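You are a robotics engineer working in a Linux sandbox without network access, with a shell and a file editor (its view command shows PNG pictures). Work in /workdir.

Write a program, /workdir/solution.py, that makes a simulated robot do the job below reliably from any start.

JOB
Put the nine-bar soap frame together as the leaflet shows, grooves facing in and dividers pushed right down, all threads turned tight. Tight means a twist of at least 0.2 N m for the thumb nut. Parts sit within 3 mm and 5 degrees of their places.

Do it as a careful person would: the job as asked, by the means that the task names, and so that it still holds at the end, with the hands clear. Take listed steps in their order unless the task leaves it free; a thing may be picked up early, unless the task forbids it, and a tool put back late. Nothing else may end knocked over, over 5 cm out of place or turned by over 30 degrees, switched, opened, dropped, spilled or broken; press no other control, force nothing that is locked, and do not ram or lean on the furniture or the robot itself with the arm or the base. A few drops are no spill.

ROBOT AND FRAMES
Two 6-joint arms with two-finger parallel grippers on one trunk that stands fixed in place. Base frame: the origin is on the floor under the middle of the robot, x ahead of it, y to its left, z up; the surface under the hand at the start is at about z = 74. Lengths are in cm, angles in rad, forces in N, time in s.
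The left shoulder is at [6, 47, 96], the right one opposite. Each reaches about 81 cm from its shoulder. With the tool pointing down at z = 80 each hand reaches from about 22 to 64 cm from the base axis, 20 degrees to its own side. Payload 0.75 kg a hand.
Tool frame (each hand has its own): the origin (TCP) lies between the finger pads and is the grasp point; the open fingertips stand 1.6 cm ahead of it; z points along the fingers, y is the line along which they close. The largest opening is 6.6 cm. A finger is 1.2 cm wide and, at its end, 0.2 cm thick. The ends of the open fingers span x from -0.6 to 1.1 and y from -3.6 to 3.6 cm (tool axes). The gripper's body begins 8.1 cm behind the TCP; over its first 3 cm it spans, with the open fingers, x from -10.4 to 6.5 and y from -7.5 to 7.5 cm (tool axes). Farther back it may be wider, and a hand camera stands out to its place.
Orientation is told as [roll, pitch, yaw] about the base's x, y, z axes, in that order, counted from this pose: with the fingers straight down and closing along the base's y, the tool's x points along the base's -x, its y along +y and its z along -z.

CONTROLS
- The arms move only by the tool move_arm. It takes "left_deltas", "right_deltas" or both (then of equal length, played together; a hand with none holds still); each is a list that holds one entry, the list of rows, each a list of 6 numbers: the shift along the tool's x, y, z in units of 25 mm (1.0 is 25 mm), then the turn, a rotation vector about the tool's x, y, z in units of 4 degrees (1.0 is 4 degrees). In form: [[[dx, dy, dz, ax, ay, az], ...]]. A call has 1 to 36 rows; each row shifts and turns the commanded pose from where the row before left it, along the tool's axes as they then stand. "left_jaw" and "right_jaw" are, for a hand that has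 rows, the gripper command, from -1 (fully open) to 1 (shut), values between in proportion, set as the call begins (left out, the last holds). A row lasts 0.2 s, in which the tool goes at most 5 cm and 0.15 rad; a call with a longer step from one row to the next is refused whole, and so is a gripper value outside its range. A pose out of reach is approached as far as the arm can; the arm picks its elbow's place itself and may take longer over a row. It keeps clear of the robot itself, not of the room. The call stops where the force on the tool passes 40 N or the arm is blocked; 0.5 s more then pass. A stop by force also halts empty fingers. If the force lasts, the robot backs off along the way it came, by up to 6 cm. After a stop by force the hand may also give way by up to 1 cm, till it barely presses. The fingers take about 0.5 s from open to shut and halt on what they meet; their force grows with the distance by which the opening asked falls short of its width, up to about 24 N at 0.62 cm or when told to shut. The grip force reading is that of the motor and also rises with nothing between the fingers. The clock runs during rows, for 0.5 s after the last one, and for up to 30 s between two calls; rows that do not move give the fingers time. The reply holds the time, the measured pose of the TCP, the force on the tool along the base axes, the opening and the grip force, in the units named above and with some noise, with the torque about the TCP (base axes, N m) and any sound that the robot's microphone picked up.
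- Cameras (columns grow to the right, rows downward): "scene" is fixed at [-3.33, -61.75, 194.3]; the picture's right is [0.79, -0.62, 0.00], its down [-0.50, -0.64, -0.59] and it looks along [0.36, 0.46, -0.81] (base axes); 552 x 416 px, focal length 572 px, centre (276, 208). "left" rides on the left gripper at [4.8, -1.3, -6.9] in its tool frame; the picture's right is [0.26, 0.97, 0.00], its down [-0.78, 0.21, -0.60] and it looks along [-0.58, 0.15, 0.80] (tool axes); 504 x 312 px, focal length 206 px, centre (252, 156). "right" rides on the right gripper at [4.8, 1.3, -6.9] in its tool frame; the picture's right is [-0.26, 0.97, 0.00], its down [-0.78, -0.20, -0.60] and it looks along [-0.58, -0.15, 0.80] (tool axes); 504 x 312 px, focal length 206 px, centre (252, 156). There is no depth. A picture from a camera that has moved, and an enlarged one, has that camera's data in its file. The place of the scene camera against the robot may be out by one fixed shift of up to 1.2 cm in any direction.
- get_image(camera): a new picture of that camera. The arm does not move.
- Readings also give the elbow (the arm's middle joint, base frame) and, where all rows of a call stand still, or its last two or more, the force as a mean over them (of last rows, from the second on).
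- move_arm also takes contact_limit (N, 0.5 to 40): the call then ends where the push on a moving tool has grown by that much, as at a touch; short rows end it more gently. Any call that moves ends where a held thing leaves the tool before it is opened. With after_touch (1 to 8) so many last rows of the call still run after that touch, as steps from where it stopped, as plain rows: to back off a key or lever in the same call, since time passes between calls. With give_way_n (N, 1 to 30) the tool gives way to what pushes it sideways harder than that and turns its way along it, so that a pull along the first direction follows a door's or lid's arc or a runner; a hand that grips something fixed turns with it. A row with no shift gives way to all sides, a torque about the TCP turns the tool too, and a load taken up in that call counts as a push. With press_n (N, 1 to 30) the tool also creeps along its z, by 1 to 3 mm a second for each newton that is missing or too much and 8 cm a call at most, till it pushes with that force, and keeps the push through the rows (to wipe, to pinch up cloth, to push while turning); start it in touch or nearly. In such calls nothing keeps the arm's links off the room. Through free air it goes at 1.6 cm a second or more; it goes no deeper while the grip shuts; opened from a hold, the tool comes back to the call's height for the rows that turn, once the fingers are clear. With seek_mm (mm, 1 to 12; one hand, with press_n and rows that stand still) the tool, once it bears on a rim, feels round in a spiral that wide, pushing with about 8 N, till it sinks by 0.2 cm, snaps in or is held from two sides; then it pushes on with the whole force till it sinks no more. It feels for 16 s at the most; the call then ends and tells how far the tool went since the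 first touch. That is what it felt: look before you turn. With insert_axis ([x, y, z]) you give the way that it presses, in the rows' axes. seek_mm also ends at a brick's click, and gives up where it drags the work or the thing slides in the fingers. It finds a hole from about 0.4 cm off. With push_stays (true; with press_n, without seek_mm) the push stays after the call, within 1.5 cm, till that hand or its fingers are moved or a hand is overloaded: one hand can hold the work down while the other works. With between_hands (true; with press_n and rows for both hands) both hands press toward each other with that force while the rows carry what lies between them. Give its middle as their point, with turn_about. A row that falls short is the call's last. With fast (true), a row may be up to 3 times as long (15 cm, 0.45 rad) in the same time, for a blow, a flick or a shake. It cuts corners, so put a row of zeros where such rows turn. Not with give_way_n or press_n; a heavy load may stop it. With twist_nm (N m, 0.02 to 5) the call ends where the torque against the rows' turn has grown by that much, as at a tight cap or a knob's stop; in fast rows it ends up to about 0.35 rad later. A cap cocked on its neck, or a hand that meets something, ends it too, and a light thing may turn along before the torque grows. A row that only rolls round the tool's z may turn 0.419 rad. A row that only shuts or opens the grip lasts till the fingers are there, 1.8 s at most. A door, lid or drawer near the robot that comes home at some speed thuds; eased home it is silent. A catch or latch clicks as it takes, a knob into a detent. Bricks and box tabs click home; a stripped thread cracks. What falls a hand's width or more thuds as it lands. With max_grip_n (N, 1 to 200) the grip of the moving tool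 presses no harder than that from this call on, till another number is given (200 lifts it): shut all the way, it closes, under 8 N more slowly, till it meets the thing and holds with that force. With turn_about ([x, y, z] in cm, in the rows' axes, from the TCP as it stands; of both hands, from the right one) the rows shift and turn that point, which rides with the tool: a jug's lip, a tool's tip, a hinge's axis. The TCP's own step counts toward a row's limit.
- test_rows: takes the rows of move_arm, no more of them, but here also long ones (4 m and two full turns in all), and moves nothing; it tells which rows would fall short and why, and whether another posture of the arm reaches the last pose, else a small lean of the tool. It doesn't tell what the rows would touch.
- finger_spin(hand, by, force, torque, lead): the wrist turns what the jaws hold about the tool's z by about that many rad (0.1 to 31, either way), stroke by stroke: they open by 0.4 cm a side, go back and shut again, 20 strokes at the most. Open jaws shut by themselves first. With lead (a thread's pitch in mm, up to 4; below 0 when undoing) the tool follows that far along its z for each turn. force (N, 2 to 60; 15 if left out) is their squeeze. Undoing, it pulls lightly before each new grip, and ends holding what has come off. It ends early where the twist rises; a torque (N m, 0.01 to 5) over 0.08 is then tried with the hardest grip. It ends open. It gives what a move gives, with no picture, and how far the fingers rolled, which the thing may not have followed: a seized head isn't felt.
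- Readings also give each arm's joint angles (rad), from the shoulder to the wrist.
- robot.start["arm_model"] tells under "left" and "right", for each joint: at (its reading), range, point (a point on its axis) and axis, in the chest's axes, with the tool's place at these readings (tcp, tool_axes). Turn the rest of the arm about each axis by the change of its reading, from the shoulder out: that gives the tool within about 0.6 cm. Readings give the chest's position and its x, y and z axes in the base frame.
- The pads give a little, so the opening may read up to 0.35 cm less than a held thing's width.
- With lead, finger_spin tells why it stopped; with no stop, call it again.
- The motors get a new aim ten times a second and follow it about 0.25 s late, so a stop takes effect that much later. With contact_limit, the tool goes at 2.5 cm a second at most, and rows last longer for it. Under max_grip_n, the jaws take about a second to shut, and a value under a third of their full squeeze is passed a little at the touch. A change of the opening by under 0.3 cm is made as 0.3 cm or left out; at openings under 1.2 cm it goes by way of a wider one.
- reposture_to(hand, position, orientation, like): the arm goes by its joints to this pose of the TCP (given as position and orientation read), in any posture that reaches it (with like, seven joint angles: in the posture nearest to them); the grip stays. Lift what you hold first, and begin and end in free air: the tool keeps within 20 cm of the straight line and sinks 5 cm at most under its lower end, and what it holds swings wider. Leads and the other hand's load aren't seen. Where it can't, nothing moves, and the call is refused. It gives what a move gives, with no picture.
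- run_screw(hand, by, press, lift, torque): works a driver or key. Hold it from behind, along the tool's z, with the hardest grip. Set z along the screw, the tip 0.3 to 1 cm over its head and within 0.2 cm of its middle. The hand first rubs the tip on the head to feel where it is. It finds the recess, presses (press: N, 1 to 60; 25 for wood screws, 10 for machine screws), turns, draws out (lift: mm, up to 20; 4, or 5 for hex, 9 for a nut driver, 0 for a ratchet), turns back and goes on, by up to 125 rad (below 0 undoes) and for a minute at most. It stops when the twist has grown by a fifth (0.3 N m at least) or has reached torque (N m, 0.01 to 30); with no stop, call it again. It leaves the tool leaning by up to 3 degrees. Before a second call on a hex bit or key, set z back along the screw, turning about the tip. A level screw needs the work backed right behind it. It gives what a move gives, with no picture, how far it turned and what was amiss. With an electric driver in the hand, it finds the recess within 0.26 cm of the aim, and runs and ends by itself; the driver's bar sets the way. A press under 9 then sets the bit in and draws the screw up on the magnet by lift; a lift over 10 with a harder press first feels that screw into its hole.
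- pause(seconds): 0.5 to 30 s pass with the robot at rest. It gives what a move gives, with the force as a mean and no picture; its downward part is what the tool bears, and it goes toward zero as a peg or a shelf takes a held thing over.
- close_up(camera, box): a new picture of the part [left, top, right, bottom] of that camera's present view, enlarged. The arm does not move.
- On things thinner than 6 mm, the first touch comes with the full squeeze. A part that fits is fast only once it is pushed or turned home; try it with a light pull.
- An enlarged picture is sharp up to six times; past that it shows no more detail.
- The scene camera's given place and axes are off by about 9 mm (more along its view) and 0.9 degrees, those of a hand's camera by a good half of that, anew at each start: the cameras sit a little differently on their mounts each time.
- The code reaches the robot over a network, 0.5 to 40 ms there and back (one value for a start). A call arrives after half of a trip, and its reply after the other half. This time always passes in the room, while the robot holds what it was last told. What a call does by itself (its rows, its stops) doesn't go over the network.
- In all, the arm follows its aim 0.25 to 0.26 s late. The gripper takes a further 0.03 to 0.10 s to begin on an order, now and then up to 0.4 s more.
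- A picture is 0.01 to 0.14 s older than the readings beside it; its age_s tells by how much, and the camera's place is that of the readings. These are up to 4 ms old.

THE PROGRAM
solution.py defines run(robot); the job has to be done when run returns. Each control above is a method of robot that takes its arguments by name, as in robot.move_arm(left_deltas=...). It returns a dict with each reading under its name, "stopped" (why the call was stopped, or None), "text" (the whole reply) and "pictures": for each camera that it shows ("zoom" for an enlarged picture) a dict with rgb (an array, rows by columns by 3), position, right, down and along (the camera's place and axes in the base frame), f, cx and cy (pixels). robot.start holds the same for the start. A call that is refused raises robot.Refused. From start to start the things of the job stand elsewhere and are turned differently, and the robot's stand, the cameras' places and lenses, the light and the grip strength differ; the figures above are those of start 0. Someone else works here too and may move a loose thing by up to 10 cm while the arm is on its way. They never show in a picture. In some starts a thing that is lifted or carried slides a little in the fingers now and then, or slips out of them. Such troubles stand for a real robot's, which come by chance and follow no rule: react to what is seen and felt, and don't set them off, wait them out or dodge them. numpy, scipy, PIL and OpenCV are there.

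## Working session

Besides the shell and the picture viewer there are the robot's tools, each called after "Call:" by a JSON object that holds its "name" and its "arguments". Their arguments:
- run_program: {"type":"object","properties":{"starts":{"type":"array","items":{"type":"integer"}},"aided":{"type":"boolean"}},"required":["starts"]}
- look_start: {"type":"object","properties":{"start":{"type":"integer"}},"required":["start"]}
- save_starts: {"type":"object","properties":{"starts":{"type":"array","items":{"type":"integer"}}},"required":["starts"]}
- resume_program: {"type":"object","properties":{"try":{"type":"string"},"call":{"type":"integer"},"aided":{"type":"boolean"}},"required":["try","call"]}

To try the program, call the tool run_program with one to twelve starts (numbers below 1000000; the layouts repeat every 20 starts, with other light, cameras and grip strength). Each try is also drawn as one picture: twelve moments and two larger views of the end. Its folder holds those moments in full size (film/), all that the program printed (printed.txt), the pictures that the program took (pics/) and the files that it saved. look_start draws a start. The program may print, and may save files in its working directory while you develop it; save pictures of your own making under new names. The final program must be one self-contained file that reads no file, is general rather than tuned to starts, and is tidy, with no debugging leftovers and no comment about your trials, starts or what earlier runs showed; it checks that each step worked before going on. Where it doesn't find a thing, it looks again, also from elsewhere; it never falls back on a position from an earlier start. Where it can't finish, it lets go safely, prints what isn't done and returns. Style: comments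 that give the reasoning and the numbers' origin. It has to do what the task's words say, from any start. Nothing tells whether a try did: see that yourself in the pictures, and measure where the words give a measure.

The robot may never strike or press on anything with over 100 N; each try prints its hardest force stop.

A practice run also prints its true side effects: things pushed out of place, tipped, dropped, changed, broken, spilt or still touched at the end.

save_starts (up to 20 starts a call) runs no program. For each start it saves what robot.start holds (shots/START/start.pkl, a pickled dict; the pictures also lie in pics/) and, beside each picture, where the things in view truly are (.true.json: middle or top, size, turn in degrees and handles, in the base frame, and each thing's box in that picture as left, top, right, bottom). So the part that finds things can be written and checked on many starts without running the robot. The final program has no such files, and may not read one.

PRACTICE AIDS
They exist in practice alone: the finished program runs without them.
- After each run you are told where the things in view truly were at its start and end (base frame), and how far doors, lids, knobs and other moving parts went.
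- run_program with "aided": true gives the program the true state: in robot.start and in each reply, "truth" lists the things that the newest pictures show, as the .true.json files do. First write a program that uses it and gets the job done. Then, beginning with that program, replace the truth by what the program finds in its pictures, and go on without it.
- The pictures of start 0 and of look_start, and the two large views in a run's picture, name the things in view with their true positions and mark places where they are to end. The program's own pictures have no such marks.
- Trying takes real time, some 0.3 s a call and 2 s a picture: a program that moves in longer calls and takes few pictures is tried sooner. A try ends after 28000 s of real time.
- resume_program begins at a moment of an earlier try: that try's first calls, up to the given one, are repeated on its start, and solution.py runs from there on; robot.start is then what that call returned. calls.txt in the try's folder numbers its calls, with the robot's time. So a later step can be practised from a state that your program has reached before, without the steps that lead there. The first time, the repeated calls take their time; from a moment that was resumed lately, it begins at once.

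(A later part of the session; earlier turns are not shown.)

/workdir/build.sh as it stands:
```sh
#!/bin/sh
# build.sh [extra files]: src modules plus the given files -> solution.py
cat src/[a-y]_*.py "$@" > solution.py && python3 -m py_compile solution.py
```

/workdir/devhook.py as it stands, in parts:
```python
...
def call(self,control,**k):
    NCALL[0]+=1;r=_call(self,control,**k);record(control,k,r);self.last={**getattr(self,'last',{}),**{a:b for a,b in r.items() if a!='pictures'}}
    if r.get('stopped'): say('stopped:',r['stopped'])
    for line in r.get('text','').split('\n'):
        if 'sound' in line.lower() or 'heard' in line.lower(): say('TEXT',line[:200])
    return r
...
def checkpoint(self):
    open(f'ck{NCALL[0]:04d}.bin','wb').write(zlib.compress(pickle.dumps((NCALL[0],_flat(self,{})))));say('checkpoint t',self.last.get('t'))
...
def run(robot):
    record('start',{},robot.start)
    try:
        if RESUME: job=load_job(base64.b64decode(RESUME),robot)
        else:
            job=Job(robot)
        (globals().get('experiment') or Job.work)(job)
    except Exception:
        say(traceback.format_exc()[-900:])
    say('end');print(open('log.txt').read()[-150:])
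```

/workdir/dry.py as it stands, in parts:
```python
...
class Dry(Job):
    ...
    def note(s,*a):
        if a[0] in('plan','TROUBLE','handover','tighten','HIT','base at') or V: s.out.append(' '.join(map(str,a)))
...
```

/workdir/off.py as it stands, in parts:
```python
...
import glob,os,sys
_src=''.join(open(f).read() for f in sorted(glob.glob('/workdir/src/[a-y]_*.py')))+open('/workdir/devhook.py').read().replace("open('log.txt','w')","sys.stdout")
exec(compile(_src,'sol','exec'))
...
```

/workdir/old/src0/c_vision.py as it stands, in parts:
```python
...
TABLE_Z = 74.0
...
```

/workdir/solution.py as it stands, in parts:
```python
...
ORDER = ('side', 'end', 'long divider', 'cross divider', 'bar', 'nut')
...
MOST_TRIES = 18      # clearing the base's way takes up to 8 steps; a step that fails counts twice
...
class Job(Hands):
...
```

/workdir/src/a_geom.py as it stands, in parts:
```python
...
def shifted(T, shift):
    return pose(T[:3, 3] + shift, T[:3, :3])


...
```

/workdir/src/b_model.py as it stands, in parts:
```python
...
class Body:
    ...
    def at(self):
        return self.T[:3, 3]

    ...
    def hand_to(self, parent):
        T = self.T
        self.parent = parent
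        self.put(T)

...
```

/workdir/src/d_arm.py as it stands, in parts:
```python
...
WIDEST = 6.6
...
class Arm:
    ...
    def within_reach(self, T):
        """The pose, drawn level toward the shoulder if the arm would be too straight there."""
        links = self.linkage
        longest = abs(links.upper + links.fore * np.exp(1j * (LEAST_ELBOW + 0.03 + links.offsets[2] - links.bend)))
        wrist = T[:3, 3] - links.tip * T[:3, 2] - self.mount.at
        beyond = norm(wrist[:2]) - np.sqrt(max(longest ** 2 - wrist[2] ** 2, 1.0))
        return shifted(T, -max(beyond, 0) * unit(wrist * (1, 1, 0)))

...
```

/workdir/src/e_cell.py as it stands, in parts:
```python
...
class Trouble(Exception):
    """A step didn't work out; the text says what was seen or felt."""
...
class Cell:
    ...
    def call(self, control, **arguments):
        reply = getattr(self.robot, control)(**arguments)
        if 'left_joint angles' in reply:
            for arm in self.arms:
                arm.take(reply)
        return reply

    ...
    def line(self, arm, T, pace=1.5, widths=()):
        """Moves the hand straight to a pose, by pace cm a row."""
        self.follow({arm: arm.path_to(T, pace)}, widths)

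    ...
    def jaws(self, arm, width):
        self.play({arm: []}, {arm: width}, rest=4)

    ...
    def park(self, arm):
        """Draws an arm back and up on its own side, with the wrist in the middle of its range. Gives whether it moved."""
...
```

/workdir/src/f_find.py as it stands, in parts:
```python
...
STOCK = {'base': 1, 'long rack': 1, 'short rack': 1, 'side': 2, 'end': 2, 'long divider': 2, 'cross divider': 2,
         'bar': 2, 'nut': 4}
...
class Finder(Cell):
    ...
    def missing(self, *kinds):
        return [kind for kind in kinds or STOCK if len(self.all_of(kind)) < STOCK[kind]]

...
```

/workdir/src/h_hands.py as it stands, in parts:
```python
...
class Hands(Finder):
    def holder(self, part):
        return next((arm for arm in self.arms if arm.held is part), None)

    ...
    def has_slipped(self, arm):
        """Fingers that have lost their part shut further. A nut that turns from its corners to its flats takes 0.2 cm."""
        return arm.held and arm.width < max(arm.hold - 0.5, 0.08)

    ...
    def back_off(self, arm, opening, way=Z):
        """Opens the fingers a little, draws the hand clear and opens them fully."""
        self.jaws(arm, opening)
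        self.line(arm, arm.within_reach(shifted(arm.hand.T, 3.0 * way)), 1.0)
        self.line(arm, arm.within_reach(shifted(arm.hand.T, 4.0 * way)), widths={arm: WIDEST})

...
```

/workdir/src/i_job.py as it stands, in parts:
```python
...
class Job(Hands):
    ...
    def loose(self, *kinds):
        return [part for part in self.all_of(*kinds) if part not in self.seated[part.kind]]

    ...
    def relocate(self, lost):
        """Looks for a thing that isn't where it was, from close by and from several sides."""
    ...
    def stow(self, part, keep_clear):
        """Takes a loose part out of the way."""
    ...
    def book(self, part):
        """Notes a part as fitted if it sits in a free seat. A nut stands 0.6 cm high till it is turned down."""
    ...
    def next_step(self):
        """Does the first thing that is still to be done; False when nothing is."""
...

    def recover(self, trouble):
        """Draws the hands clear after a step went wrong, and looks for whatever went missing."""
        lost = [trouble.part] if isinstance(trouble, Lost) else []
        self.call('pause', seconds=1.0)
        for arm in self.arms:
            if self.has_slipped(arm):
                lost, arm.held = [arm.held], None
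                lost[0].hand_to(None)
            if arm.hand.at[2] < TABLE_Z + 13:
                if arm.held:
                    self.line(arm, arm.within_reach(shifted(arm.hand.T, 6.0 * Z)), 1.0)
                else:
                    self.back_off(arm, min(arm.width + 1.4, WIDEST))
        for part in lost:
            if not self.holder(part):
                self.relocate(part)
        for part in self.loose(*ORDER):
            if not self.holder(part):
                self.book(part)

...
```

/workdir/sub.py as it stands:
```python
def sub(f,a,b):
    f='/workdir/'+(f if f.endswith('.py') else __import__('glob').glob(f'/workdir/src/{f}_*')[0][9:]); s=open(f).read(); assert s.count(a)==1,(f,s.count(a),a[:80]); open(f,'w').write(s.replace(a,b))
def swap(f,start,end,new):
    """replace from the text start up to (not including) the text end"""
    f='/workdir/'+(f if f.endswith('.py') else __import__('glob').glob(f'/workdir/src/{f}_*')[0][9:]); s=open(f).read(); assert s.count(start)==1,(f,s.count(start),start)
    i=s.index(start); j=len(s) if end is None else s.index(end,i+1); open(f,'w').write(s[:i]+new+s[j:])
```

```bash
cd /workdir && cp -r src old/src_0540 && python3 - <<'E'
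from sub import *
sub('e',"""        reply = getattr(self.robot, control)(**arguments)
""","""        try:
            reply = getattr(self.robot, control)(**arguments)
        except self.robot.Refused as refusal:
            raise Trouble(f'the robot refused a call: {refusal}') from refusal
""")
swap('i',"    def recover(self, trouble):",None,'''    def draw_clear(self):
        """Lifts the hands out of whatever they were at. Gives the parts that have slipped out of them."""
        self.call('pause', seconds=1.0)
        slipped = []
        for arm in self.arms:
            if self.has_slipped(arm):
                arm.held.hand_to(None)
                slipped, arm.held = slipped + [arm.held], None
        low = [arm for arm in self.arms if arm.hand.at[2] < TABLE_Z + 13]
        for arm in low:
            arm.aim = arm.q
            if not arm.held:
                self.jaws(arm, min(arm.width + 1.2, WIDEST))
        for arm in low:
            if arm.held:
                self.line(arm, arm.within_reach(shifted(arm.hand.T, 6.0 * Z)), 1.0)
            else:
                self.back_off(arm, arm.width)
        return slipped

    def recover(self, trouble):
        """After a step went wrong: draws the hands clear and looks for whatever went missing."""
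        lost = self.draw_clear() + ([trouble.part] if isinstance(trouble, Lost) else [])
        for part in dict.fromkeys(lost):
            if not self.holder(part):
                self.relocate(part)
        for part in self.loose(*ORDER):
            if not self.holder(part):
                self.book(part)

    def progress(self):
        return len(self.tight) + sum(part is not None for parts in self.seated.values() for part in parts)

    def work(self):
        """Works through the steps. Gives the last trouble if MOST_TRIES steps in a row have added nothing to the frame."""
        pending, last, tries, reached = None, None, 0, 0
        while tries < MOST_TRIES:
            try:
                if pending:
                    handled, pending = pending, None
                    self.recover(handled)
                if not self.next_step():
                    return None
                self.checkpoint()
            except Trouble as trouble:
                self.note('TROUBLE', trouble)
                pending, last, tries = trouble, trouble, tries + 1
            tries, reached = (tries + 1 if self.progress() <= reached else 0), max(reached, self.progress())
        return last or Trouble('the parts could not be brought nearer to their places')

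    def withdraw(self):
        """Puts down whatever is still in a hand, and draws both arms back."""
        for _ in range(3):
            with contextlib.suppress(Trouble):
                self.draw_clear()
                for arm in self.arms:
                    if arm.held:
                        self.stow(arm.held, [])
                    self.park(arm)
                if not any(arm.held for arm in self.arms):
                    return

    def undone(self):
        return [f'{parts.count(None)} {kind}(s) not in place' for kind, parts in self.seated.items() if None in parts] + [
            f'{STOCK["nut"] - len(self.tight)} nut(s) not tight'] * (len(self.tight) < STOCK['nut'])


def do_job(job):
    trouble = job.work()
    job.withdraw()
    print(f'Not done: {", ".join(job.undone())}. Last trouble: {trouble}.' if trouble else 'The frame is together and all nuts are tight.')
''')
sub('devhook.py',"(globals().get('experiment') or Job.work)(job)","(globals().get('experiment') or do_job)(job)")
E
./build.sh devhook.py && echo ok; cat src/c_vision.py
```

```text
ok


# ---------------------------------------------------------------------------------------------
# Seeing: the models' edges are drawn into each picture and pulled onto the picture's edges
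# ---------------------------------------------------------------------------------------------

# Look of each material on a level face: log brightness, log red/green, log blue/green.
LOOKS = np.array([
    (5.20, 0.08, -0.18),    # table
    (5.45, 0.00, 0.00),     # white
    (4.65, 0.27, -0.28),    # brown
    (5.00, 0.15, -0.47),    # yellow
    (4.90, 0.16, -0.29),    # rack
    (5.00, -0.27, 0.19),    # blue
    (5.05, 0.55, 0.14),     # pink
    (4.30, 0.19, -0.55),    # groove
    (4.30, -0.02, 0.03),    # black
    (4.90, 0.00, 0.00),     # steel
    (3.40, 0.20, -0.20),    # hole
    (3.70, 0.02, -0.02),    # finger
    (3.70, 0.00, 0.00)])    # hidden
UPRIGHT_SHADE = np.array([-0.55, 0.06, -0.12])      # an upright face is darker, and tinged by the table
LOOK_SPREAD = np.array([0.35, 0.06, 0.08])
GAMMA = 2.0


def look_of(rgb):
    """Brightness and hue as logarithms, so that exposure and cast drop out of any difference."""
    logs = np.log(rgb + 8.0)
    return np.stack([np.log(rgb.mean(-1) + 8.0), logs[..., 0] - logs[..., 1], logs[..., 2] - logs[..., 1]], -1)


def sample(image, points):
    points = points.astype(np.float32)
    return cv2.remap(image, points[..., 0], points[..., 1], cv2.INTER_LINEAR, borderMode=cv2.BORDER_REPLICATE)


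class View:
    """One picture, plain or enlarged, and the camera (x right, y down, z along) that took it."""

    def __init__(self, picture, camera):
        self.camera = camera
        self.rgb = np.asarray(picture['rgb'], np.float32)
        self.f = picture['f']
        self.centre = np.array([picture['cx'], picture['cy']]) - 0.5
        self.size = np.array(self.rgb.shape[1::-1])
        self.blurred = {}

    def looks(self, blur):
        sigma = round(1.2 * blur) / 2
        if sigma not in self.blurred:
            self.blurred[sigma] = look_of(cv2.GaussianBlur(self.rgb, (0, 0), sigma))
        return self.blurred[sigma]

    def halved(self):
        half = copy.copy(self)
        half.size, half.f, half.centre = self.size // 2, self.f / 2, (self.centre - 0.5) / 2
        even = self.rgb[:2 * half.size[1], :2 * half.size[0]]
        half.rgb = cv2.resize(even, tuple(half.size), interpolation=cv2.INTER_AREA)
        return half

    def pixels(self, in_camera):
        return self.f * in_camera[..., :2] / np.maximum(in_camera[..., 2:], 1e-3) + self.centre

    def project(self, points):
        return self.pixels(apply(inverse(self.camera.T), points))

    def rays(self, pixels):
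        flat_part = (np.asarray(pixels, float) - self.centre) / self.f
        return np.concatenate([flat_part, np.ones_like(flat_part[..., :1])], -1)

    def on_level(self, pixels, z):
        T = self.camera.T
        rays = self.rays(pixels) @ T[:3, :3].T
        return T[:3, 3] + rays * ((z - T[2, 3]) / np.minimum(rays[..., 2:], -1e-3))

    def inside(self, pixels, margin=0):
        return np.all((pixels >= margin) & (pixels <= self.size - 1 - margin), axis=-1)

    def cast(self, pixels, bodies):
        """Depth, material and face normal (camera axes) of what the models show at these pixels."""
        to_camera = inverse(self.camera.T)
        rays = self.rays(pixels)
        up = to_camera[:3, 2]
        depth = (TABLE_Z - self.camera.at[2]) / np.minimum(rays @ up, -1e-3)
        tint, normal = np.full(len(rays), TABLE), np.tile(up, (len(rays), 1))
        low, high = pixels.min(0), pixels.max(0)
        for body in bodies:
            T = to_camera @ body.T
            for solid in body.shape.solids:
                corners = apply(T, solid.corners)
                if corners[:, 2].max() < 0.5:
                    continue
                near = np.arange(len(rays))
                if corners[:, 2].min() > 0.5:
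                    drawn = self.pixels(corners)
                    a, b = drawn.min(0), drawn.max(0)
                    if (a > high).any() or (b < low).any():
                        continue
                    near = np.flatnonzero((pixels[:, 0] >= a[0]) & (pixels[:, 0] <= b[0])
                                          & (pixels[:, 1] >= a[1]) & (pixels[:, 1] <= b[1]))
                normals = solid.normals @ T[:3, :3].T
                slope = rays[near] @ normals.T
                t = (solid.offsets + normals @ T[:3, 3]) / np.where(np.abs(slope) < 1e-9, 1e-9, slope)
                entries = np.where(slope < 0, t, -1e9)
                entry, leave = entries.max(1, initial=-1e9), np.where(slope >= 0, t, 1e9).min(1, initial=1e9)
                hit = (entry < leave) & (entry > 0.5) & (entry < depth[near])
                if hit.any():
                    depth[near[hit]], tint[near[hit]] = entry[hit], solid.tint
                    normal[near[hit]] = normals[entries[hit].argmax(1)]
        return depth, tint, normal


Support = collections.namedtuple('Support', 'share weakest count')


class Marks:
    """Points on the visible edges of some bodies in one view, with the contrast expected there."""

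    def __init__(self, view, bodies, scene, spacing=6.0):
        self.view, self.bodies = view, list(bodies)
        to_camera = inverse(view.camera.T)
        found = [self.spread(k, to_camera @ body.T, spacing) for k, body in enumerate(self.bodies)]
        self.owner, self.local, self.points, along, self.edge = (np.concatenate(column) for column in zip(*found))
        self.count = len(self.owner)
        if not self.count:
            return
        pixels = view.pixels(self.points)
        tangent = view.pixels(self.points + 0.01 * along) - pixels
        tangent /= norm(tangent, axis=1, keepdims=True) + 1e-12
        self.normal = tangent[:, ::-1] * (1, -1)
        # Rays just beside a point tell whether it is seen; rays farther out, what lies either side.
        beside = pixels + np.array([-0.05, 0.05, -1.8, 1.8])[:, None, None] * self.normal
        depth, tint, face = (a.reshape(4, self.count, *a.shape[1:]) for a in view.cast(beside.reshape(-1, 2), scene))
        gap = depth[:2] - self.points[:, 2]
        seen = (gap.min(0) > -0.08) & (np.abs(gap).min(0) < 0.08)
        bent = np.sum(face[0] * face[1], axis=1) < 0.8
        real = (tint[0] != tint[1]) | bent | (np.abs(gap).max(0) > 0.25)
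        clean = (tint[0] == tint[2]) & (tint[1] == tint[3]) & (tint != HIDDEN).all(0)
        clean &= (np.sum(face[:2] * face[2:], axis=2) > 0.8).all(0) | (tint[0] != tint[1])
        looks = LOOKS[tint[2:]]
        looks += UPRIGHT_SHADE * ((1 - np.clip(face[2:] @ to_camera[:3, 2], 0, 1)) * (tint[2:] < STEEL))[..., None]
        self.contrast = looks[1] - looks[0]
        self.tints = tint[2:].T
        # The hue of something nearly black tells little.
        dark = np.clip(np.exp(4.9 - looks[..., :1].min(0)), 1.0, 3.5)
        self.spreads = LOOK_SPREAD * dark ** (0.2, 1.0, 1.0)
        keep = seen & real & clean & (norm(self.contrast / self.spreads, axis=1) > 0.9)
        for name in ('owner', 'local', 'points', 'normal', 'contrast', 'spreads', 'tints', 'edge'):
            setattr(self, name, getattr(self, name)[keep])
        self.count = int(keep.sum())

    def spread(self, index, T, spacing):
        view, solids = self.view, self.bodies[index].shape.solids
        ends = np.concatenate([solid.corners[solid.edges] for solid in solids])
        in_camera = apply(T, ends)
        depth = np.maximum(in_camera[..., 2].mean(1), 3.0)
        length = norm(ends[:, 1] - ends[:, 0], axis=1) * view.f / depth
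        counts = np.where(length > 1.0, np.clip(np.round(length / spacing), 1, 300), 0).astype(int)
        edge = np.repeat(np.arange(len(ends)), counts)
        part = ((np.arange(len(edge)) - np.repeat(np.cumsum(counts) - counts, counts) + 0.5) / counts[edge])[:, None]
        local = ends[edge, 0] * (1 - part) + ends[edge, 1] * part
        points = apply(T, local)
        ok = (points[:, 2] > 1.5) & view.inside(view.pixels(points), 4)
        along = (in_camera[:, 1] - in_camera[:, 0])[edge[ok]]
        return np.full(ok.sum(), index), local[ok], points[ok], along, edge[ok] + 1000 * index

    def world(self):
        points = np.empty_like(self.local)
        for k, body in enumerate(self.bodies):
            points[self.owner == k] = apply(body.T, self.local[self.owner == k])
        return points

    def likeness(self, contrast):
        """0 to 1: how well a measured contrast agrees with the expected one, in kind and in size."""
        expected, measured = (self.contrast / self.spreads)[:, None], contrast / self.spreads[:, None]
        share = np.sum(measured * expected, -1) / np.sum(expected ** 2, -1)
        # Shade may deepen a step in brightness, and blur may wash out half of a step in hue.
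        light = np.maximum(np.abs(measured[..., 0] - 1.3 * expected[..., 0]) - 0.6 * np.abs(expected[..., 0]), 0)
        hue, own = measured[..., 1:], expected[..., 1:]
        depth = np.clip(np.sum(hue * own, -1) / (np.sum(own ** 2, -1) + 1e-6), 0.5, 1.4)
        miss = light ** 2 + np.sum((hue - depth[..., None] * own) ** 2, -1) / (1 + 0.03 * np.sum(own ** 2, -1))
        return np.clip(share / 0.4, 0, 1) / (1 + (miss / 3.0) ** 2)

    def search(self, reach):
        """Look across each mark, reach pixels either way, for the few edges that could be its own."""
        self.origin = self.view.project(self.world())
        limit = np.broadcast_to(reach, self.count)[:, None] + 0.5
        steps = np.arange(-int(limit.max()) - 3, int(limit.max()) + 4)
        line = self.origin[:, None] + steps[None, :, None] * self.normal[:, None]
        tangent = (self.normal[:, ::-1] * (-1, 1))[:, None]
        colours = sum(sample(self.view.rgb, line + k * tangent) for k in (-1.3, 0, 1.3)) / 3
        # The lens blurs the light itself, so an edge lies midway only with the gamma taken out.
        light = 255 * (colours / 255) ** GAMMA
        slope = norm(light[:, 2:] - light[:, :-2], axis=2)
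        before, here, after = slope[:, :-2], slope[:, 1:-1], slope[:, 2:]
        looks = look_of(colours)
        merit = self.likeness(looks[:, 4:] - looks[:, :-4])
        merit *= (here >= before) & (here > after) & self.view.inside(line[:, 2:-2], 2) & (np.abs(steps[2:-2]) <= limit)
        # A shadow's border is soft: it spreads its change over more pixels than a real edge.
        sharp = here / (norm(light[:, 4:] - light[:, :-4], axis=2) + 2.0)
        merit *= np.clip((sharp - 0.3) / 0.3, 0, 1)
        place = steps[2:-2] + 0.5 * (before - after) / np.minimum(before - 2 * here + after, -1e-6)
        best = np.argsort(-merit, axis=1)[:, :4]
        self.places, self.merits = np.take_along_axis(place, best, 1), np.take_along_axis(merit, best, 1)

    def misses(self, width):
        """Distance from each mark to its most likely edge, and the trust in that pairing."""
        now = np.sum((self.view.project(self.world()) - self.origin) * self.normal, axis=1)
        miss = self.places - now[:, None]
        trust = self.merits / (1 + (miss / np.reshape(width, (-1, 1))) ** 2) ** 2
        best = trust.argmax(1)[:, None]
        miss, top = np.take_along_axis(miss, best, 1)[:, 0], np.take_along_axis(trust, best, 1)[:, 0]
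        return miss, top * top / (trust.sum(1) + 1e-9)

    def errors(self):
        """Error in pixels shared by the marks of one edge: 0.4 in the picture, 0.2 mm in the model."""
        return np.hypot(0.4, 0.02 * self.view.f / self.points[:, 2])

    def hits(self):
        miss, trust = self.misses(3 * self.errors())
        return (np.abs(miss) < 2.5 * self.errors()) & (trust > 0.12)

    def support(self, group):
        """How well a group of bodies fits. One that has slid along itself still fits with most marks, but not in that direction."""
        own = np.isin(self.owner, [k for k, body in enumerate(self.bodies) if body in group])
        if not own.any():
            return Support(0.0, 0.0, 0)
        hits, pull = self.hits()[own], self.pulls()[own] @ group[0].T[:3, :3]
        weights = np.minimum(4 * pull ** 2 / np.sum(pull ** 2, axis=1, keepdims=True), 1)
        return Support(hits.mean(), np.min((hits @ weights + 3) / (weights.sum(0) + 4)), len(hits))

    def pulls(self):
        """How far each mark moves across its edge for a shift along each of the base frame's axes."""
        C = self.view.camera.T
        p = apply(inverse(C), self.world())
        return np.c_[self.normal, -np.sum(self.normal * p[:, :2], axis=1) / p[:, 2]] * self.view.f / p[:, 2:] @ C[:3, :3].T

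    def slopes(self, free):
        """How far each mark moves across its edge for each of the numbers that place the free bodies."""
        points, across = self.world(), self.pulls()
        chains, camera_chain = [body.chain() for body in self.bodies], self.view.camera.chain()
        J = np.zeros((self.count, 6 * len(free)))
        for k, body in enumerate(free):
            sign = np.array([body in chain for chain in chains], float)[self.owner] - (body in camera_chain)
            if sign.any():
                T = body.T
                moment = np.cross(points - T[:3, 3], across)
                J[:, 6 * k:6 * k + 6] = sign[:, None] * np.c_[across @ T[:3, :3], moment @ T[:3, :3]] @ body.twists()
        return J


def pair_up(marks, A, beam=80, most=110):
    """Decides which edge belongs to which mark, by a beam search; A holds the marks' moves per sigma.

    Each guess takes the marks in turn, pairs them with an edge or with none, and narrows its estimate.
    """
    chosen = np.flatnonzero(marks.merits[:, 0] > 0.1)
    if len(chosen) < 4:
        return np.zeros(A.shape[1])
    shuffle = np.random.default_rng(0)
    crowd = np.bincount(marks.owner)[marks.owner[chosen]] * np.bincount(marks.edge)[marks.edge[chosen]]
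    chosen = chosen[np.argsort(shuffle.exponential(size=len(chosen)) * np.sqrt(crowd))[:most]]
    _, sizes, axes = np.linalg.svd(A[chosen], full_matrices=False)
    n = int(np.clip(np.sum(sizes > 1.0), 1, 18))
    means, spreads, scores = np.zeros((1, n)), np.eye(n)[None], np.zeros(1)
    key = shuffle.integers(1, 10 ** 9, n)
    errors = marks.errors()
    for i, a in zip(chosen, A[chosen] @ axes[:n].T):
        gain = spreads @ a
        variance = gain @ a + (1.5 * errors[i]) ** 2 + 0.02 ** 2 * (a @ a)
        miss = marks.places[i] - (means @ a)[:, None]
        # Odds against a chance edge (one in 30 pixels); one mark in three may show no edge at all.
        odds = 8.0 * marks.merits[i] * np.exp(-0.5 * miss ** 2 / variance[:, None]) / np.sqrt(variance)[:, None]
        options = (scores[:, None] + np.log(np.c_[odds + 1e-9, np.full(len(means), 0.33)])).ravel()
        order = np.argsort(-options)[:3 * beam]
        parent, pick = np.divmod(order[options[order] > options.max() - 14], odds.shape[1] + 1)
        paired = (pick < odds.shape[1]) / variance[parent]
        moved = means[parent] + gain[parent] * (paired * miss[parent, np.minimum(pick, odds.shape[1] - 1)])[:, None]
        cells = np.round(moved * sizes[:n] / np.sqrt(len(chosen)) / 1.5).astype(np.int64) @ key
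        keep = np.sort(np.unique(cells, return_index=True)[1])[:beam]
        parent, g = parent[keep], gain[parent[keep]]
        spreads = spreads[parent] - g[:, :, None] * g[:, None] * paired[keep, None, None]
        means, scores = moved[keep], options[order[keep]]
    return means[0] @ axes[:n]


def doubt(shift, angle):
    """Standard deviations of a pose along and about its own axes, from cm and degrees."""
    return np.maximum(np.r_[np.broadcast_to(shift, 3), np.broadcast_to(angle, 3) * DEG], 1e-4)


class Belief:
    """A Kalman filter over the poses of all things, arms and cameras; each picture is one update."""

    def __init__(self):
        self.bodies, self.P = [], np.zeros((0, 0))

    def part(self, body):
        k = 6 * self.bodies.index(body)
        return slice(k, k + 6)

    def doubt(self, body):
        return np.sqrt(np.diag(self.P)[self.part(body)])

    def loosen(self, body, doubts, kept=1.0, frame=None):
        """Adds doubt, told in the body's axes or in another frame's; of the old doubt the share kept stays."""
        if body not in self.bodies:
            self.bodies.append(body)
            self.P = np.pad(self.P, (0, 6))
        root = np.diag(doubts)
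        if frame is not None:
            T = inverse(body.T) @ frame
            R = T[:3, :3]
            root = np.block([[R, np.cross(T[:3, 3], R.T).T], [0 * R, R]]) @ root
        part = self.part(body)
        self.P[part] *= kept
        self.P[:, part] *= kept
        self.P[part, part] += root @ root.T

    def reset(self, body, doubts, frame=None):
        self.loosen(body, doubts, 0.0, frame)

    def forget(self, body):
        part = self.part(body)
        self.P = np.delete(np.delete(self.P, part, 0), part, 1)
        self.bodies.remove(body)

    def saved(self):
        return [body.state() for body in self.bodies], self.P.copy()

    def restore(self, saved):
        self.step_from(saved[0], np.zeros(len(self.P)))
        self.P = saved[1].copy()

    def step_from(self, states, step):
        for body, state, own in zip(self.bodies, states, step.reshape(-1, 6)):
            body.restate(state, own)

    def update(self, view, bodies, scene):
        """Fits the bodies to one picture. Gives their marks, or None if too few are in view."""
        states, P = self.saved()
        root = np.linalg.cholesky(P + 1e-12 * np.eye(len(P)))
        step = np.zeros(len(P))
        marks = Marks(view, bodies, scene) if bodies else None
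        if not marks or marks.count < 6:
            return None
        reach = 3 * norm(marks.slopes(self.bodies) @ root, axis=1)
        coarse, scale = view, 1
        while np.percentile(reach, 80) > 36 * scale and scale < 4:
            coarse, scale = coarse.halved(), 2 * scale
        if reach.max() > 3:
            marks = Marks(coarse, bodies, scene, 4.0) if scale > 1 else marks
            if marks.count:
                A = marks.slopes(self.bodies) @ root
                marks.search(np.clip(3.3 * norm(A, axis=1) + 2, 3, 45))
                step = root @ pair_up(marks, A)
                self.step_from(states, step)
        for widths in ((2.0 * scale + 2, 1.5 * scale + 1), (2.5, 2.0, 2.0))[0 if reach.max() > 3 else 1:]:
            marks = Marks(view, bodies, scene)
            if marks.count < 6:
                self.restore((states, P))
                return None
            errors = marks.errors()
            marks.search(np.maximum(1.5 * widths[0], 3 * errors))
            for width in widths:
                miss, trust = marks.misses(np.maximum(width * errors, 0.5 * width))
                A = marks.slopes(self.bodies) @ root
                # An edge tells two things, where its two ends are, however many marks it bears.
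                weight = trust / (0.5 ** 2 + errors ** 2 * np.maximum(np.bincount(marks.edge, trust)[marks.edge] / 2, 1))
                H = np.eye(len(P)) + A.T @ (A * weight[:, None])
                step = root @ np.linalg.solve(H, A.T @ (weight * (miss + A @ np.linalg.solve(root, step))))
                self.step_from(states, step)
        self.P = root @ np.linalg.solve(H, root.T)
        return marks


def step_merits(view, bodies, scene, mover, steps, blur):
    """Tries many steps of a mover that carries the bodies. Gives each step's summed merit, and the number of marks."""
    marks = Marks(view, bodies, scene, spacing=max(5.0, 2.0 * blur))
    if not marks.count:
        return np.zeros(len(steps)), 0
    looks = view.looks(blur)
    local, to_camera = apply(inverse(mover.T), marks.world()), inverse(view.camera.T) @ mover.T
    rotations = Rotation.from_rotvec(steps[:, 3:]).as_matrix()
    across, merits = 1.3 * blur * marks.normal[:, None], []
    for k in range(0, len(steps), 1000):
        moved = local @ rotations[k:k + 1000].transpose(0, 2, 1) + steps[k:k + 1000, None, :3]
        pixels = view.pixels(apply(to_camera, moved)).transpose(1, 0, 2)
        merit = marks.likeness(sample(looks, pixels + across) - sample(looks, pixels - across))
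        merits.append(np.sum(np.where(view.inside(pixels), merit, 0.4), axis=0))
    return np.concatenate(merits), marks.count


def grid(*ranges):
    """All steps of a six-axis grid; each range is (limit, pitch), or 0 for an axis that is held."""
    axes = [np.arange(-round(r[0] / r[1]), round(r[0] / r[1]) + 1) * r[1] if r else [0.0] for r in ranges]
    return np.stack(np.meshgrid(*axes, indexing='ij'), -1).reshape(-1, 6)
```

Call:
{"name": "run_program", "arguments": {"starts": [63,65,69,68,60,64,72,79], "aided": true}}

```text
start 63: the program ran to its end; ended at 668 s after 274 calls; force stops 0; side effects: slab side is still touched; picture: runs/028_start63/film.png
truly, at the start (base frame, cm): frame base middle [45.6, -15.9, 78.4], turned -93.0 degrees; frame side middle [48.8, 14.7, 77.1], turned -92.0 degrees; frame side middle [53.2, 14.6, 77.1], turned -92.0 degrees; frame end middle [48.8, -42.5, 77.1], turned -90.0 degrees; frame end middle [53.2, -42.5, 77.1], turned -90.0 degrees; long divider middle [41.2, 15.0, 76.9], turned -92.0 degrees; long divider middle [44.8, 14.9, 76.9], turned -92.0 degrees; cross divider middle [41.2, -42.5, 76.9], turned -90.0 degrees; cross divider middle [44.8, -42.5, 76.9], turned -90.0 degrees; clamp bar middle [37.0, 15.1, 76.2], turned -92.0 degrees; clamp bar middle [28.7, 7.0, 75.0], turned -87.0 degrees; thumb nut middle [28.6, -16.5, 74.8], turned -21.0 degrees; thumb nut middle [34.7, -40.1, 75.6], turned 90.0 degrees; thumb nut middle [33.9, -48.1, 75.6], turned 157.0 degrees; thumb nut middle [53.5, -57.1, 74.8], turned 97.0 degrees; long parts rack middle [43.2, 14.9, 75.1], turned -92.0 degrees
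truly, at the end (base frame, cm): frame base middle [29.8, -13.3, 78.3], turned -90.0 degrees; frame side middle [33.5, -38.8, 104.0], turned 0.0 degrees; frame side middle [53.2, 14.6, 77.1], turned -92.0 degrees; frame end middle [48.8, -42.5, 77.1], turned -90.0 degrees; frame end middle [53.2, -42.5, 77.1], turned -90.0 degrees; long divider middle [41.2, 15.0, 76.9], turned -92.0 degrees; long divider middle [44.8, 14.9, 76.9], turned -92.0 degrees; cross divider middle [41.2, -42.5, 76.9], turned -90.0 degrees; cross divider middle [44.8, -42.5, 76.9], turned -90.0 degrees; clamp bar middle [37.0, 15.2, 76.2], turned -92.0 degrees; clamp bar middle [26.7, 18.0, 74.6], turned 90.0 degrees; thumb nut middle [26.5, -39.4, 74.8], turned -53.0 degrees; thumb nut middle [34.7, -40.1, 75.6], turned 90.0 degrees; thumb nut middle [33.9, -48.1, 75.6], turned 157.0 degrees; thumb nut middle [53.5, -57.1, 74.8], turned 97.0 degrees; short parts rack middle [43.2, -42.5, 75.1], turned -90.0 degrees
Not done: 2 side(s) not in place, 2 end(s) not in place, 2 long divider(s) not in place, 2 cross divider(s) not in place, 2 bar(s) not in place, 4 nut(s) not in place, 4 nut(s) not tight. Last trouble: a base is not where it was.
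ght 11.4 [-0.06  0.02  4.39] [-178.91   -0.18   -0.74] [9.08 0.   4.17] [  -0. -150.   -0.] [36.    9.63 94.37] [ -0.   -68.88 166.3 ]
[274 775s] end

start 65: the program ran to its end; ended at 1862 s after 1013 calls; force stops 1, the hardest at 48 N; side effects: none; picture: runs/028_start65/film.png
truly, at the start (base frame, cm): frame base middle [49.5, -15.5, 78.4], turned -82.0 degrees; frame side middle [50.1, 14.6, 77.1], turned -92.0 degrees; frame side middle [54.5, 14.5, 77.1], turned -92.0 degrees; frame end middle [48.8, -42.5, 77.1], turned -90.0 degrees; frame end middle [53.2, -42.5, 77.1], turned -90.0 degrees; long divider middle [42.5, 14.9, 76.9], turned -92.0 degrees; long divider middle [46.1, 14.8, 76.9], turned -92.0 degrees; cross divider middle [41.2, -42.5, 76.9], turned -90.0 degrees; cross divider middle [44.8, -42.5, 76.9], turned -90.0 degrees; clamp bar middle [38.3, 15.0, 76.2], turned -92.0 degrees; clamp bar middle [31.5, 15.1, 75.7], turned -81.0 degrees; thumb nut middle [31.0, -8.7, 74.8], turned 173.0 degrees; thumb nut middle [34.7, -40.1, 75.6], turned 90.0 degrees; thumb nut middle [34.7, -44.9, 75.6], turned 90.0 degrees; thumb nut middle [37.8, -59.7, 74.8], turned 99.0 degrees; long parts rack middle [44.5, 14.8, 75.1], turned -92.0 degrees
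truly, at the end (base frame, cm): frame base middle [33.3, -13.9, 78.4], turned -93.0 degrees; frame side middle [25.3, -13.5, 77.9], turned 87.0 degrees; frame side middle [41.4, -14.3, 77.9], turned -93.0 degrees; frame end middle [32.8, -24.4, 77.9], turned 177.0 degrees; frame end middle [33.9, -3.4, 77.9], turned -3.0 degrees; long divider middle [30.8, -13.7, 78.1], turned 87.0 degrees; long divider middle [35.9, -14.0, 78.1], turned -93.0 degrees; cross divider middle [33.2, -17.2, 78.1], turned 177.0 degrees; cross divider middle [33.6, -10.5, 78.1], turned 177.0 degrees; clamp bar middle [25.3, -13.5, 80.8], turned -93.0 degrees; clamp bar middle [41.4, -14.3, 80.8], turned -93.0 degrees; thumb nut middle [42.0, -2.5, 82.2], turned -35.0 degrees; thumb nut middle [24.6, -25.3, 82.2], turned 22.0 degrees; thumb nut middle [25.9, -1.7, 82.2], turned -13.0 degrees; thumb nut middle [40.7, -26.1, 82.2], turned 82.0 degrees; short parts rack middle [43.2, -42.5, 75.1], turned -90.0 degrees
The frame is together and all nuts are tight.
np.True_, np.True_]
[1010 1497s] tight 41.2 0.65 [0.02 0.03 0.04] TRUE [25.9, -1.7, 82.2] y-13.0 t0
[1010 1497s] checkpoint t 1850.6
[1013 1500s] end

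start 69: the program ran to its end; ended at 688 s after 233 calls; force stops 0; side effects: none; picture: runs/028_start69/film.png
truly, at the start (base frame, cm): frame base middle [57.2, -7.7, 78.4], turned 171.0 degrees; frame side middle [59.0, 22.9, 77.1], turned -86.0 degrees; frame side middle [63.4, 23.2, 77.1], turned -86.0 degrees; frame end middle [58.8, -32.5, 77.1], turned -90.0 degrees; frame end middle [63.2, -32.5, 77.1], turned -90.0 degrees; long divider middle [51.4, 22.3, 76.9], turned -86.0 degrees; long divider middle [55.0, 22.6, 76.9], turned -86.0 degrees; cross divider middle [51.2, -32.5, 76.9], turned -90.0 degrees; cross divider middle [54.8, -32.5, 76.9], turned -90.0 degrees; clamp bar middle [47.3, 22.0, 76.2], turned -86.0 degrees; clamp bar middle [41.5, 27.0, 76.2], turned -87.0 degrees; thumb nut middle [51.3, -48.3, 74.8], turned 66.0 degrees; thumb nut middle [44.7, -30.1, 75.6], turned 90.0 degrees; thumb nut middle [44.7, -34.9, 75.6], turned 90.0 degrees; thumb nut middle [37.0, -29.7, 74.8], turned 60.0 degrees; short parts rack middle [53.2, -32.5, 75.1], turned -90.0 degrees
truly, at the end (base frame, cm): frame base middle [45.4, -3.4, 78.4], turned 170.0 degrees; frame side middle [58.9, 22.8, 77.1], turned -86.0 degrees; frame side middle [63.4, 23.2, 77.1], turned -86.0 degrees; frame end middle [58.8, -32.5, 77.1], turned -90.0 degrees; frame end middle [63.2, -32.5, 77.1], turned -90.0 degrees; long divider middle [51.4, 22.3, 76.9], turned -86.0 degrees; long divider middle [55.0, 22.6, 76.9], turned -86.0 degrees; cross divider middle [51.2, -32.5, 76.9], turned -90.0 degrees; cross divider middle [54.8, -32.5, 76.9], turned -90.0 degrees; clamp bar middle [47.2, 22.0, 76.2], turned -86.0 degrees; clamp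 bar middle [41.4, 27.0, 76.2], turned -87.0 degrees; thumb nut middle [51.3, -48.3, 74.8], turned 66.0 degrees; thumb nut middle [44.7, -30.1, 75.6], turned 90.0 degrees; thumb nut middle [44.7, -34.9, 75.6], turned 90.0 degrees; thumb nut middle [37.0, -29.7, 74.8], turned 60.0 degrees; short parts rack middle [53.2, -32.5, 75.1], turned -90.0 degrees
Not done: 2 side(s) not in place, 2 end(s) not in place, 2 long divider(s) not in place, 2 cross divider(s) not in place, 2 bar(s) not in place, 4 nut(s) not in place, 4 nut(s) not tight. Last trouble: a base is not where it was.
e_]
[231 723s] measured [np.True_, np.True_, np.False_]
[231 723s] put down side [58.56 22.4  77.11] TRUE [58.9, 22.8, 77.1] y-86.0 t0
[233 726s] end

start 68: the program ran to its end; ended at 855 s after 488 calls; force stops 0; side effects: slab side is still touched; picture: runs/028_start68/film.png
truly, at the start (base frame, cm): frame base middle [48.4, -12.0, 78.4], turned 11.0 degrees; frame side middle [48.9, 18.8, 77.1], turned -106.0 degrees; frame side middle [53.1, 17.5, 77.1], turned -106.0 degrees; frame end middle [48.8, -37.5, 77.1], turned -90.0 degrees; frame end middle [53.2, -37.5, 77.1], turned -90.0 degrees; long divider middle [41.6, 20.9, 76.9], turned -106.0 degrees; long divider middle [45.0, 19.9, 76.9], turned -106.0 degrees; cross divider middle [41.2, -37.5, 76.9], turned -90.0 degrees; cross divider middle [44.8, -37.5, 76.9], turned -90.0 degrees; clamp bar middle [37.5, 22.1, 76.2], turned -106.0 degrees; clamp bar middle [33.7, 23.2, 76.2], turned -106.0 degrees; thumb nut middle [29.5, -20.0, 74.8], turned 147.0 degrees; thumb nut middle [34.7, -35.1, 75.6], turned 90.0 degrees; thumb nut middle [34.7, -39.9, 75.6], turned 90.0 degrees; thumb nut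 middle [36.3, -53.1, 74.8], turned -89.0 degrees; short parts rack middle [43.2, -37.5, 75.1], turned -90.0 degrees
truly, at the end (base frame, cm): frame base middle [34.6, -5.3, 78.4], turned -10.0 degrees; frame side middle [24.1, -4.2, 85.5], turned 79.0 degrees; frame side middle [33.2, -13.3, 77.9], turned 170.0 degrees; frame end middle [44.8, -7.2, 77.9], turned -100.0 degrees; frame end middle [24.3, -3.6, 77.9], turned 80.0 degrees; long divider middle [41.5, 20.9, 76.9], turned -106.0 degrees; long divider middle [45.0, 19.9, 76.9], turned -106.0 degrees; cross divider middle [41.1, -37.5, 76.9], turned -90.0 degrees; cross divider middle [44.7, -37.5, 76.9], turned -90.0 degrees; clamp bar middle [37.5, 22.1, 76.2], turned -106.0 degrees; clamp bar middle [33.6, 23.2, 76.2], turned -106.0 degrees; thumb nut middle [26.5, -26.1, 74.8], turned 154.0 degrees; thumb nut middle [34.6, -35.1, 75.6], turned 90.0 degrees; thumb nut middle [34.6, -39.9, 75.6], turned 90.0 degrees; thumb nut middle [36.3, -53.1, 74.8], turned -89.0 degrees; long parts rack middle [43.4, 20.4, 75.1], turned -106.0 degrees
Not done: 1 end(s) not in place, 2 long divider(s) not in place, 2 cross divider(s) not in place, 2 bar(s) not in place, 4 nut(s) not in place, 4 nut(s) not tight. Last trouble: a base is not where it was.
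  0. 180.   0.]
[483 872s] stand by right 0.71 False
[483 872s] stand by right 0.61 True
[485 877s] TROUBLE a base is not where it was
[488 906s] end

start 60: the program ran to its end; ended at 1877 s after 1094 calls; force stops 0; side effects: none; picture: runs/028_start60/film.png
truly, at the start (base frame, cm): frame base middle [51.7, -1.7, 78.4], turned 170.0 degrees; frame side middle [53.2, 30.9, 77.1], turned -88.0 degrees; frame side middle [57.6, 31.0, 77.1], turned -88.0 degrees; frame end middle [53.8, -27.5, 77.1], turned -90.0 degrees; frame end middle [58.2, -27.5, 77.1], turned -90.0 degrees; long divider middle [45.6, 30.7, 76.9], turned -88.0 degrees; long divider middle [49.2, 30.8, 76.9], turned -88.0 degrees; cross divider middle [46.2, -27.5, 76.9], turned -90.0 degrees; cross divider middle [49.8, -27.5, 76.9], turned -90.0 degrees; clamp bar middle [41.4, 30.6, 76.2], turned -88.0 degrees; clamp bar middle [30.6, 28.8, 74.6], turned -94.0 degrees; thumb nut middle [32.0, -6.2, 74.8], turned -146.0 degrees; thumb nut middle [39.7, -25.1, 75.6], turned 90.0 degrees; thumb nut middle [38.5, -30.6, 75.6], turned -5.0 degrees; thumb nut middle [69.7, -37.5, 74.8], turned -123.0 degrees; long parts rack middle [47.6, 30.7, 75.1], turned -88.0 degrees
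truly, at the end (base frame, cm): frame base middle [37.7, 0.6, 78.3], turned 180.0 degrees; frame side middle [37.7, 8.6, 77.8], turned 0.0 degrees; frame side middle [37.7, -7.5, 77.8], turned 179.0 degrees; frame end middle [27.2, 0.7, 77.7], turned 90.0 degrees; frame end middle [48.2, 0.5, 77.9], turned -90.0 degrees; long divider middle [37.7, 3.1, 78.0], turned -1.0 degrees; long divider middle [37.6, -2.0, 78.0], turned -1.0 degrees; cross divider middle [34.3, 0.6, 77.9], turned -90.0 degrees; cross divider middle [41.0, 0.5, 78.0], turned -90.0 degrees; clamp bar middle [37.7, -7.5, 80.7], turned 179.0 degrees; clamp bar middle [37.7, 8.5, 80.7], turned 0.0 degrees; thumb nut middle [25.8, -7.4, 81.9], turned 116.0 degrees; thumb nut middle [25.9, 8.7, 81.9], turned 26.0 degrees; thumb nut middle [49.4, -7.6, 82.2], turned -101.0 degrees; thumb nut middle [49.5, 8.5, 82.2], turned -146.0 degrees; long parts rack middle [47.5, 30.7, 75.1], turned -88.0 degrees
truly, parts that move: microwave door turns from 0 (shut) to 100 (open) degrees: 0 at the start, 0 to 0 on the way, 0 at the end
The frame is together and all nuts are tight.
 np.True_, np.True_]
[1091 1552s] tight 0.7 0.42 [0.02 0.01 0.05] TRUE [49.5, 8.5, 82.2] y-146.0 t1
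[1091 1552s] checkpoint t 1866.3
[1094 1555s] end

start 64: the program ran to its end; ended at 921 s after 597 calls; force stops 0; side effects: none; picture: runs/028_start64/film.png
truly, at the start (base frame, cm): frame base middle [46.6, 3.4, 78.4], turned -177.0 degrees; frame side middle [49.5, 30.3, 77.1], turned -91.0 degrees; frame side middle [53.9, 30.3, 77.1], turned -91.0 degrees; frame end middle [48.8, -22.5, 77.1], turned -90.0 degrees; frame end middle [53.2, -22.5, 77.1], turned -90.0 degrees; long divider middle [41.9, 30.4, 76.9], turned -91.0 degrees; long divider middle [45.5, 30.4, 76.9], turned -91.0 degrees; cross divider middle [41.2, -22.5, 76.9], turned -90.0 degrees; cross divider middle [44.8, -22.5, 76.9], turned -90.0 degrees; clamp bar middle [37.7, 30.5, 76.2], turned -91.0 degrees; clamp bar middle [29.3, 35.0, 75.0], turned 81.0 degrees; thumb nut middle [27.3, -6.8, 74.8], turned -19.0 degrees; thumb nut middle [34.7, -20.1, 75.6], turned 90.0 degrees; thumb nut middle [34.7, -24.9, 75.6], turned 90.0 degrees; thumb nut middle [41.9, -35.8, 74.8], turned 25.0 degrees; long parts rack middle [43.9, 30.4, 75.1], turned -91.0 degrees
truly, at the end (base frame, cm): frame base middle [35.1, 2.3, 78.4], turned -179.0 degrees; frame side middle [35.0, 10.4, 77.9], turned 1.0 degrees; frame side middle [35.3, -5.7, 77.9], turned -179.0 degrees; frame end middle [45.6, 2.5, 77.9], turned -89.0 degrees; frame end middle [24.7, 2.1, 77.9], turned 91.0 degrees; long divider middle [35.1, 4.9, 78.1], turned 1.0 degrees; long divider middle [35.2, -0.2, 78.1], turned 1.0 degrees; cross divider middle [31.8, 2.3, 78.1], turned -89.0 degrees; cross divider middle [38.5, 2.4, 78.1], turned -89.0 degrees; clamp bar middle [34.9, 10.5,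 80.8], turned 1.0 degrees; clamp bar middle [29.2, 35.0, 75.0], turned 81.0 degrees; thumb nut middle [26.6, 18.2, 74.8], turned 26.0 degrees; thumb nut middle [34.5, -20.1, 75.6], turned 90.0 degrees; thumb nut middle [34.5, -24.9, 75.6], turned 90.0 degrees; thumb nut middle [41.9, -35.8, 74.8], turned 25.0 degrees; long parts rack middle [43.9, 30.4, 75.1], turned -91.0 degrees
Not done: 1 bar(s) not in place, 4 nut(s) not in place, 4 nut(s) not tight. Last trouble: the fingers shut to 0.0 cm on the bar, which is 2.0 cm thick.
70s] shut bar 0.0 [ 1.4  -2.57 -6.1 ] [7.28 2.43 3.37]
[590 770s] TROUBLE the fingers shut to 0.0 cm on the bar, which is 2.0 cm thick
[597 775s] end

start 72: the program ran to its end; ended at 1738 s after 940 calls; force stops 0; side effects: none; picture: runs/028_start72/film.png
truly, at the start (base frame, cm): frame base middle [55.8, 0.4, 78.4], turned -90.0 degrees; frame side middle [53.0, 30.7, 77.1], turned -88.0 degrees; frame side middle [57.4, 30.9, 77.1], turned -88.0 degrees; frame end middle [53.8, -27.5, 77.1], turned -90.0 degrees; frame end middle [58.2, -27.5, 77.1], turned -90.0 degrees; long divider middle [45.4, 30.5, 76.9], turned -88.0 degrees; long divider middle [49.0, 30.6, 76.9], turned -88.0 degrees; cross divider middle [46.2, -27.5, 76.9], turned -90.0 degrees; cross divider middle [49.8, -27.5, 76.9], turned -90.0 degrees; clamp bar middle [41.2, 30.4, 76.2], turned -88.0 degrees; clamp bar middle [33.7, 37.7, 75.6], turned -81.0 degrees; thumb nut middle [31.3, -31.6, 74.8], turned -33.0 degrees; thumb nut middle [39.7, -25.1, 75.6], turned 90.0 degrees; thumb nut middle [39.7, -29.9, 75.6], turned 90.0 degrees; thumb nut middle [35.7, 0.2, 74.8], turned -65.0 degrees; long parts rack middle [47.4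, 30.6, 75.1], turned -88.0 degrees
truly, at the end (base frame, cm): frame base middle [37.3, -2.2, 78.4], turned -93.0 degrees; frame side middle [29.3, -1.8, 77.9], turned 87.0 degrees; frame end middle [36.9, -12.6, 77.9], turned 177.0 degrees; frame end middle [37.9, 8.2, 77.9], turned -3.0 degrees; long divider middle [34.8, -2.1, 78.1], turned -93.0 degrees; long divider middle [39.9, -2.3, 78.1], turned 87.0 degrees; cross divider middle [37.2, -5.5, 78.1], turned 177.0 degrees; cross divider middle [37.6, 1.2, 78.1], turned 177.0 degrees; clamp bar middle [29.4, -1.8, 80.8], turned -93.0 degrees; clamp bar middle [45.4, -2.6, 80.8], turned 87.0 degrees; thumb nut middle [29.9, 10.0, 82.2], turned -44.0 degrees; thumb nut middle [28.7, -13.6, 82.2], turned 20.0 degrees; thumb nut middle [44.8, -14.4, 82.2], turned 39.0 degrees; thumb nut middle [45.9, 9.2, 82.2], turned -112.0 degrees; long parts rack middle [47.5, 30.6, 75.1], turned -89.0 degrees; short parts rack middle [48.1, -27.5, 75.1], turned -90.0 degrees
The frame is together and all nuts are tight.
_, np.True_, np.True_]
[936 1421s] tight 40.1 0.54 [0.01 0.02 0.07] TRUE [29.9, 10.0, 82.2] y-44.0 t0
[936 1421s] checkpoint t 1720.5
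[940 1425s] end

start 79: the program ran to its end; ended at 571 s after 217 calls; force stops 0; side effects: none; picture: runs/028_start79/film.png
truly, at the start (base frame, cm): frame base middle [50.1, 5.4, 78.4], turned -91.0 degrees; frame side middle [54.6, 36.5, 77.1], turned -88.0 degrees; frame side middle [59.0, 36.6, 77.1], turned -88.0 degrees; frame end middle [53.8, -22.5, 77.1], turned -90.0 degrees; frame end middle [58.2, -22.5, 77.1], turned -90.0 degrees; long divider middle [47.0, 36.3, 76.9], turned -88.0 degrees; long divider middle [50.6, 36.4, 76.9], turned -88.0 degrees; cross divider middle [46.2, -22.5, 76.9], turned -90.0 degrees; cross divider middle [49.8, -22.5, 76.9], turned -90.0 degrees; clamp bar middle [42.8, 36.1, 76.2], turned -88.0 degrees; clamp bar middle [35.0, 38.6, 74.6], turned 93.0 degrees; thumb nut middle [37.1, -14.7, 75.6], turned 169.0 degrees; thumb nut middle [39.7, -20.1, 75.6], turned 90.0 degrees; thumb nut middle [39.7, -24.9, 75.6], turned 90.0 degrees; thumb nut middle [41.9, -38.8, 74.8], turned -158.0 degrees; long parts rack middle [49.0, 36.3, 75.1], turned -88.0 degrees
truly, at the end (base frame, cm): frame base middle [50.1, 5.4, 78.4], turned -91.0 degrees; frame side middle [54.6, 36.5, 77.1], turned -88.0 degrees; frame side middle [59.0, 36.6, 77.1], turned -88.0 degrees; frame end middle [53.8, -22.5, 77.1], turned -90.0 degrees; frame end middle [58.2, -22.5, 77.1], turned -90.0 degrees; long divider middle [47.0, 36.3, 76.9], turned -88.0 degrees; long divider middle [50.6, 36.4, 76.9], turned -88.0 degrees; cross divider middle [46.2, -22.5, 76.9], turned -90.0 degrees; cross divider middle [49.8, -22.5, 76.9], turned -90.0 degrees; clamp bar middle [42.8, 36.1, 76.2], turned -88.0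 degrees; clamp bar middle [35.0, 38.6, 74.6], turned 93.0 degrees; thumb nut middle [37.1, -14.7, 75.6], turned 169.0 degrees; thumb nut middle [39.7, -20.1, 75.6], turned 90.0 degrees; thumb nut middle [39.7, -24.9, 75.6], turned 90.0 degrees; thumb nut middle [41.9, -38.8, 74.8], turned -158.0 degrees; long parts rack middle [49.0, 36.3, 75.1], turned -88.0 degrees
Not done: 2 side(s) not in place, 2 end(s) not in place, 2 long divider(s) not in place, 2 cross divider(s) not in place, 2 bar(s) not in place, 4 nut(s) not in place, 4 nut(s) not tight. Last trouble: a base is not where it was.
. ] [ 0.  0. 90.] []
[206 592s] wider base [  0.2    0.11 408.  ] [  0.32   0.18 360.  ]
[206 592s] TROUBLE a base is not where it was
[217 599s] end
```

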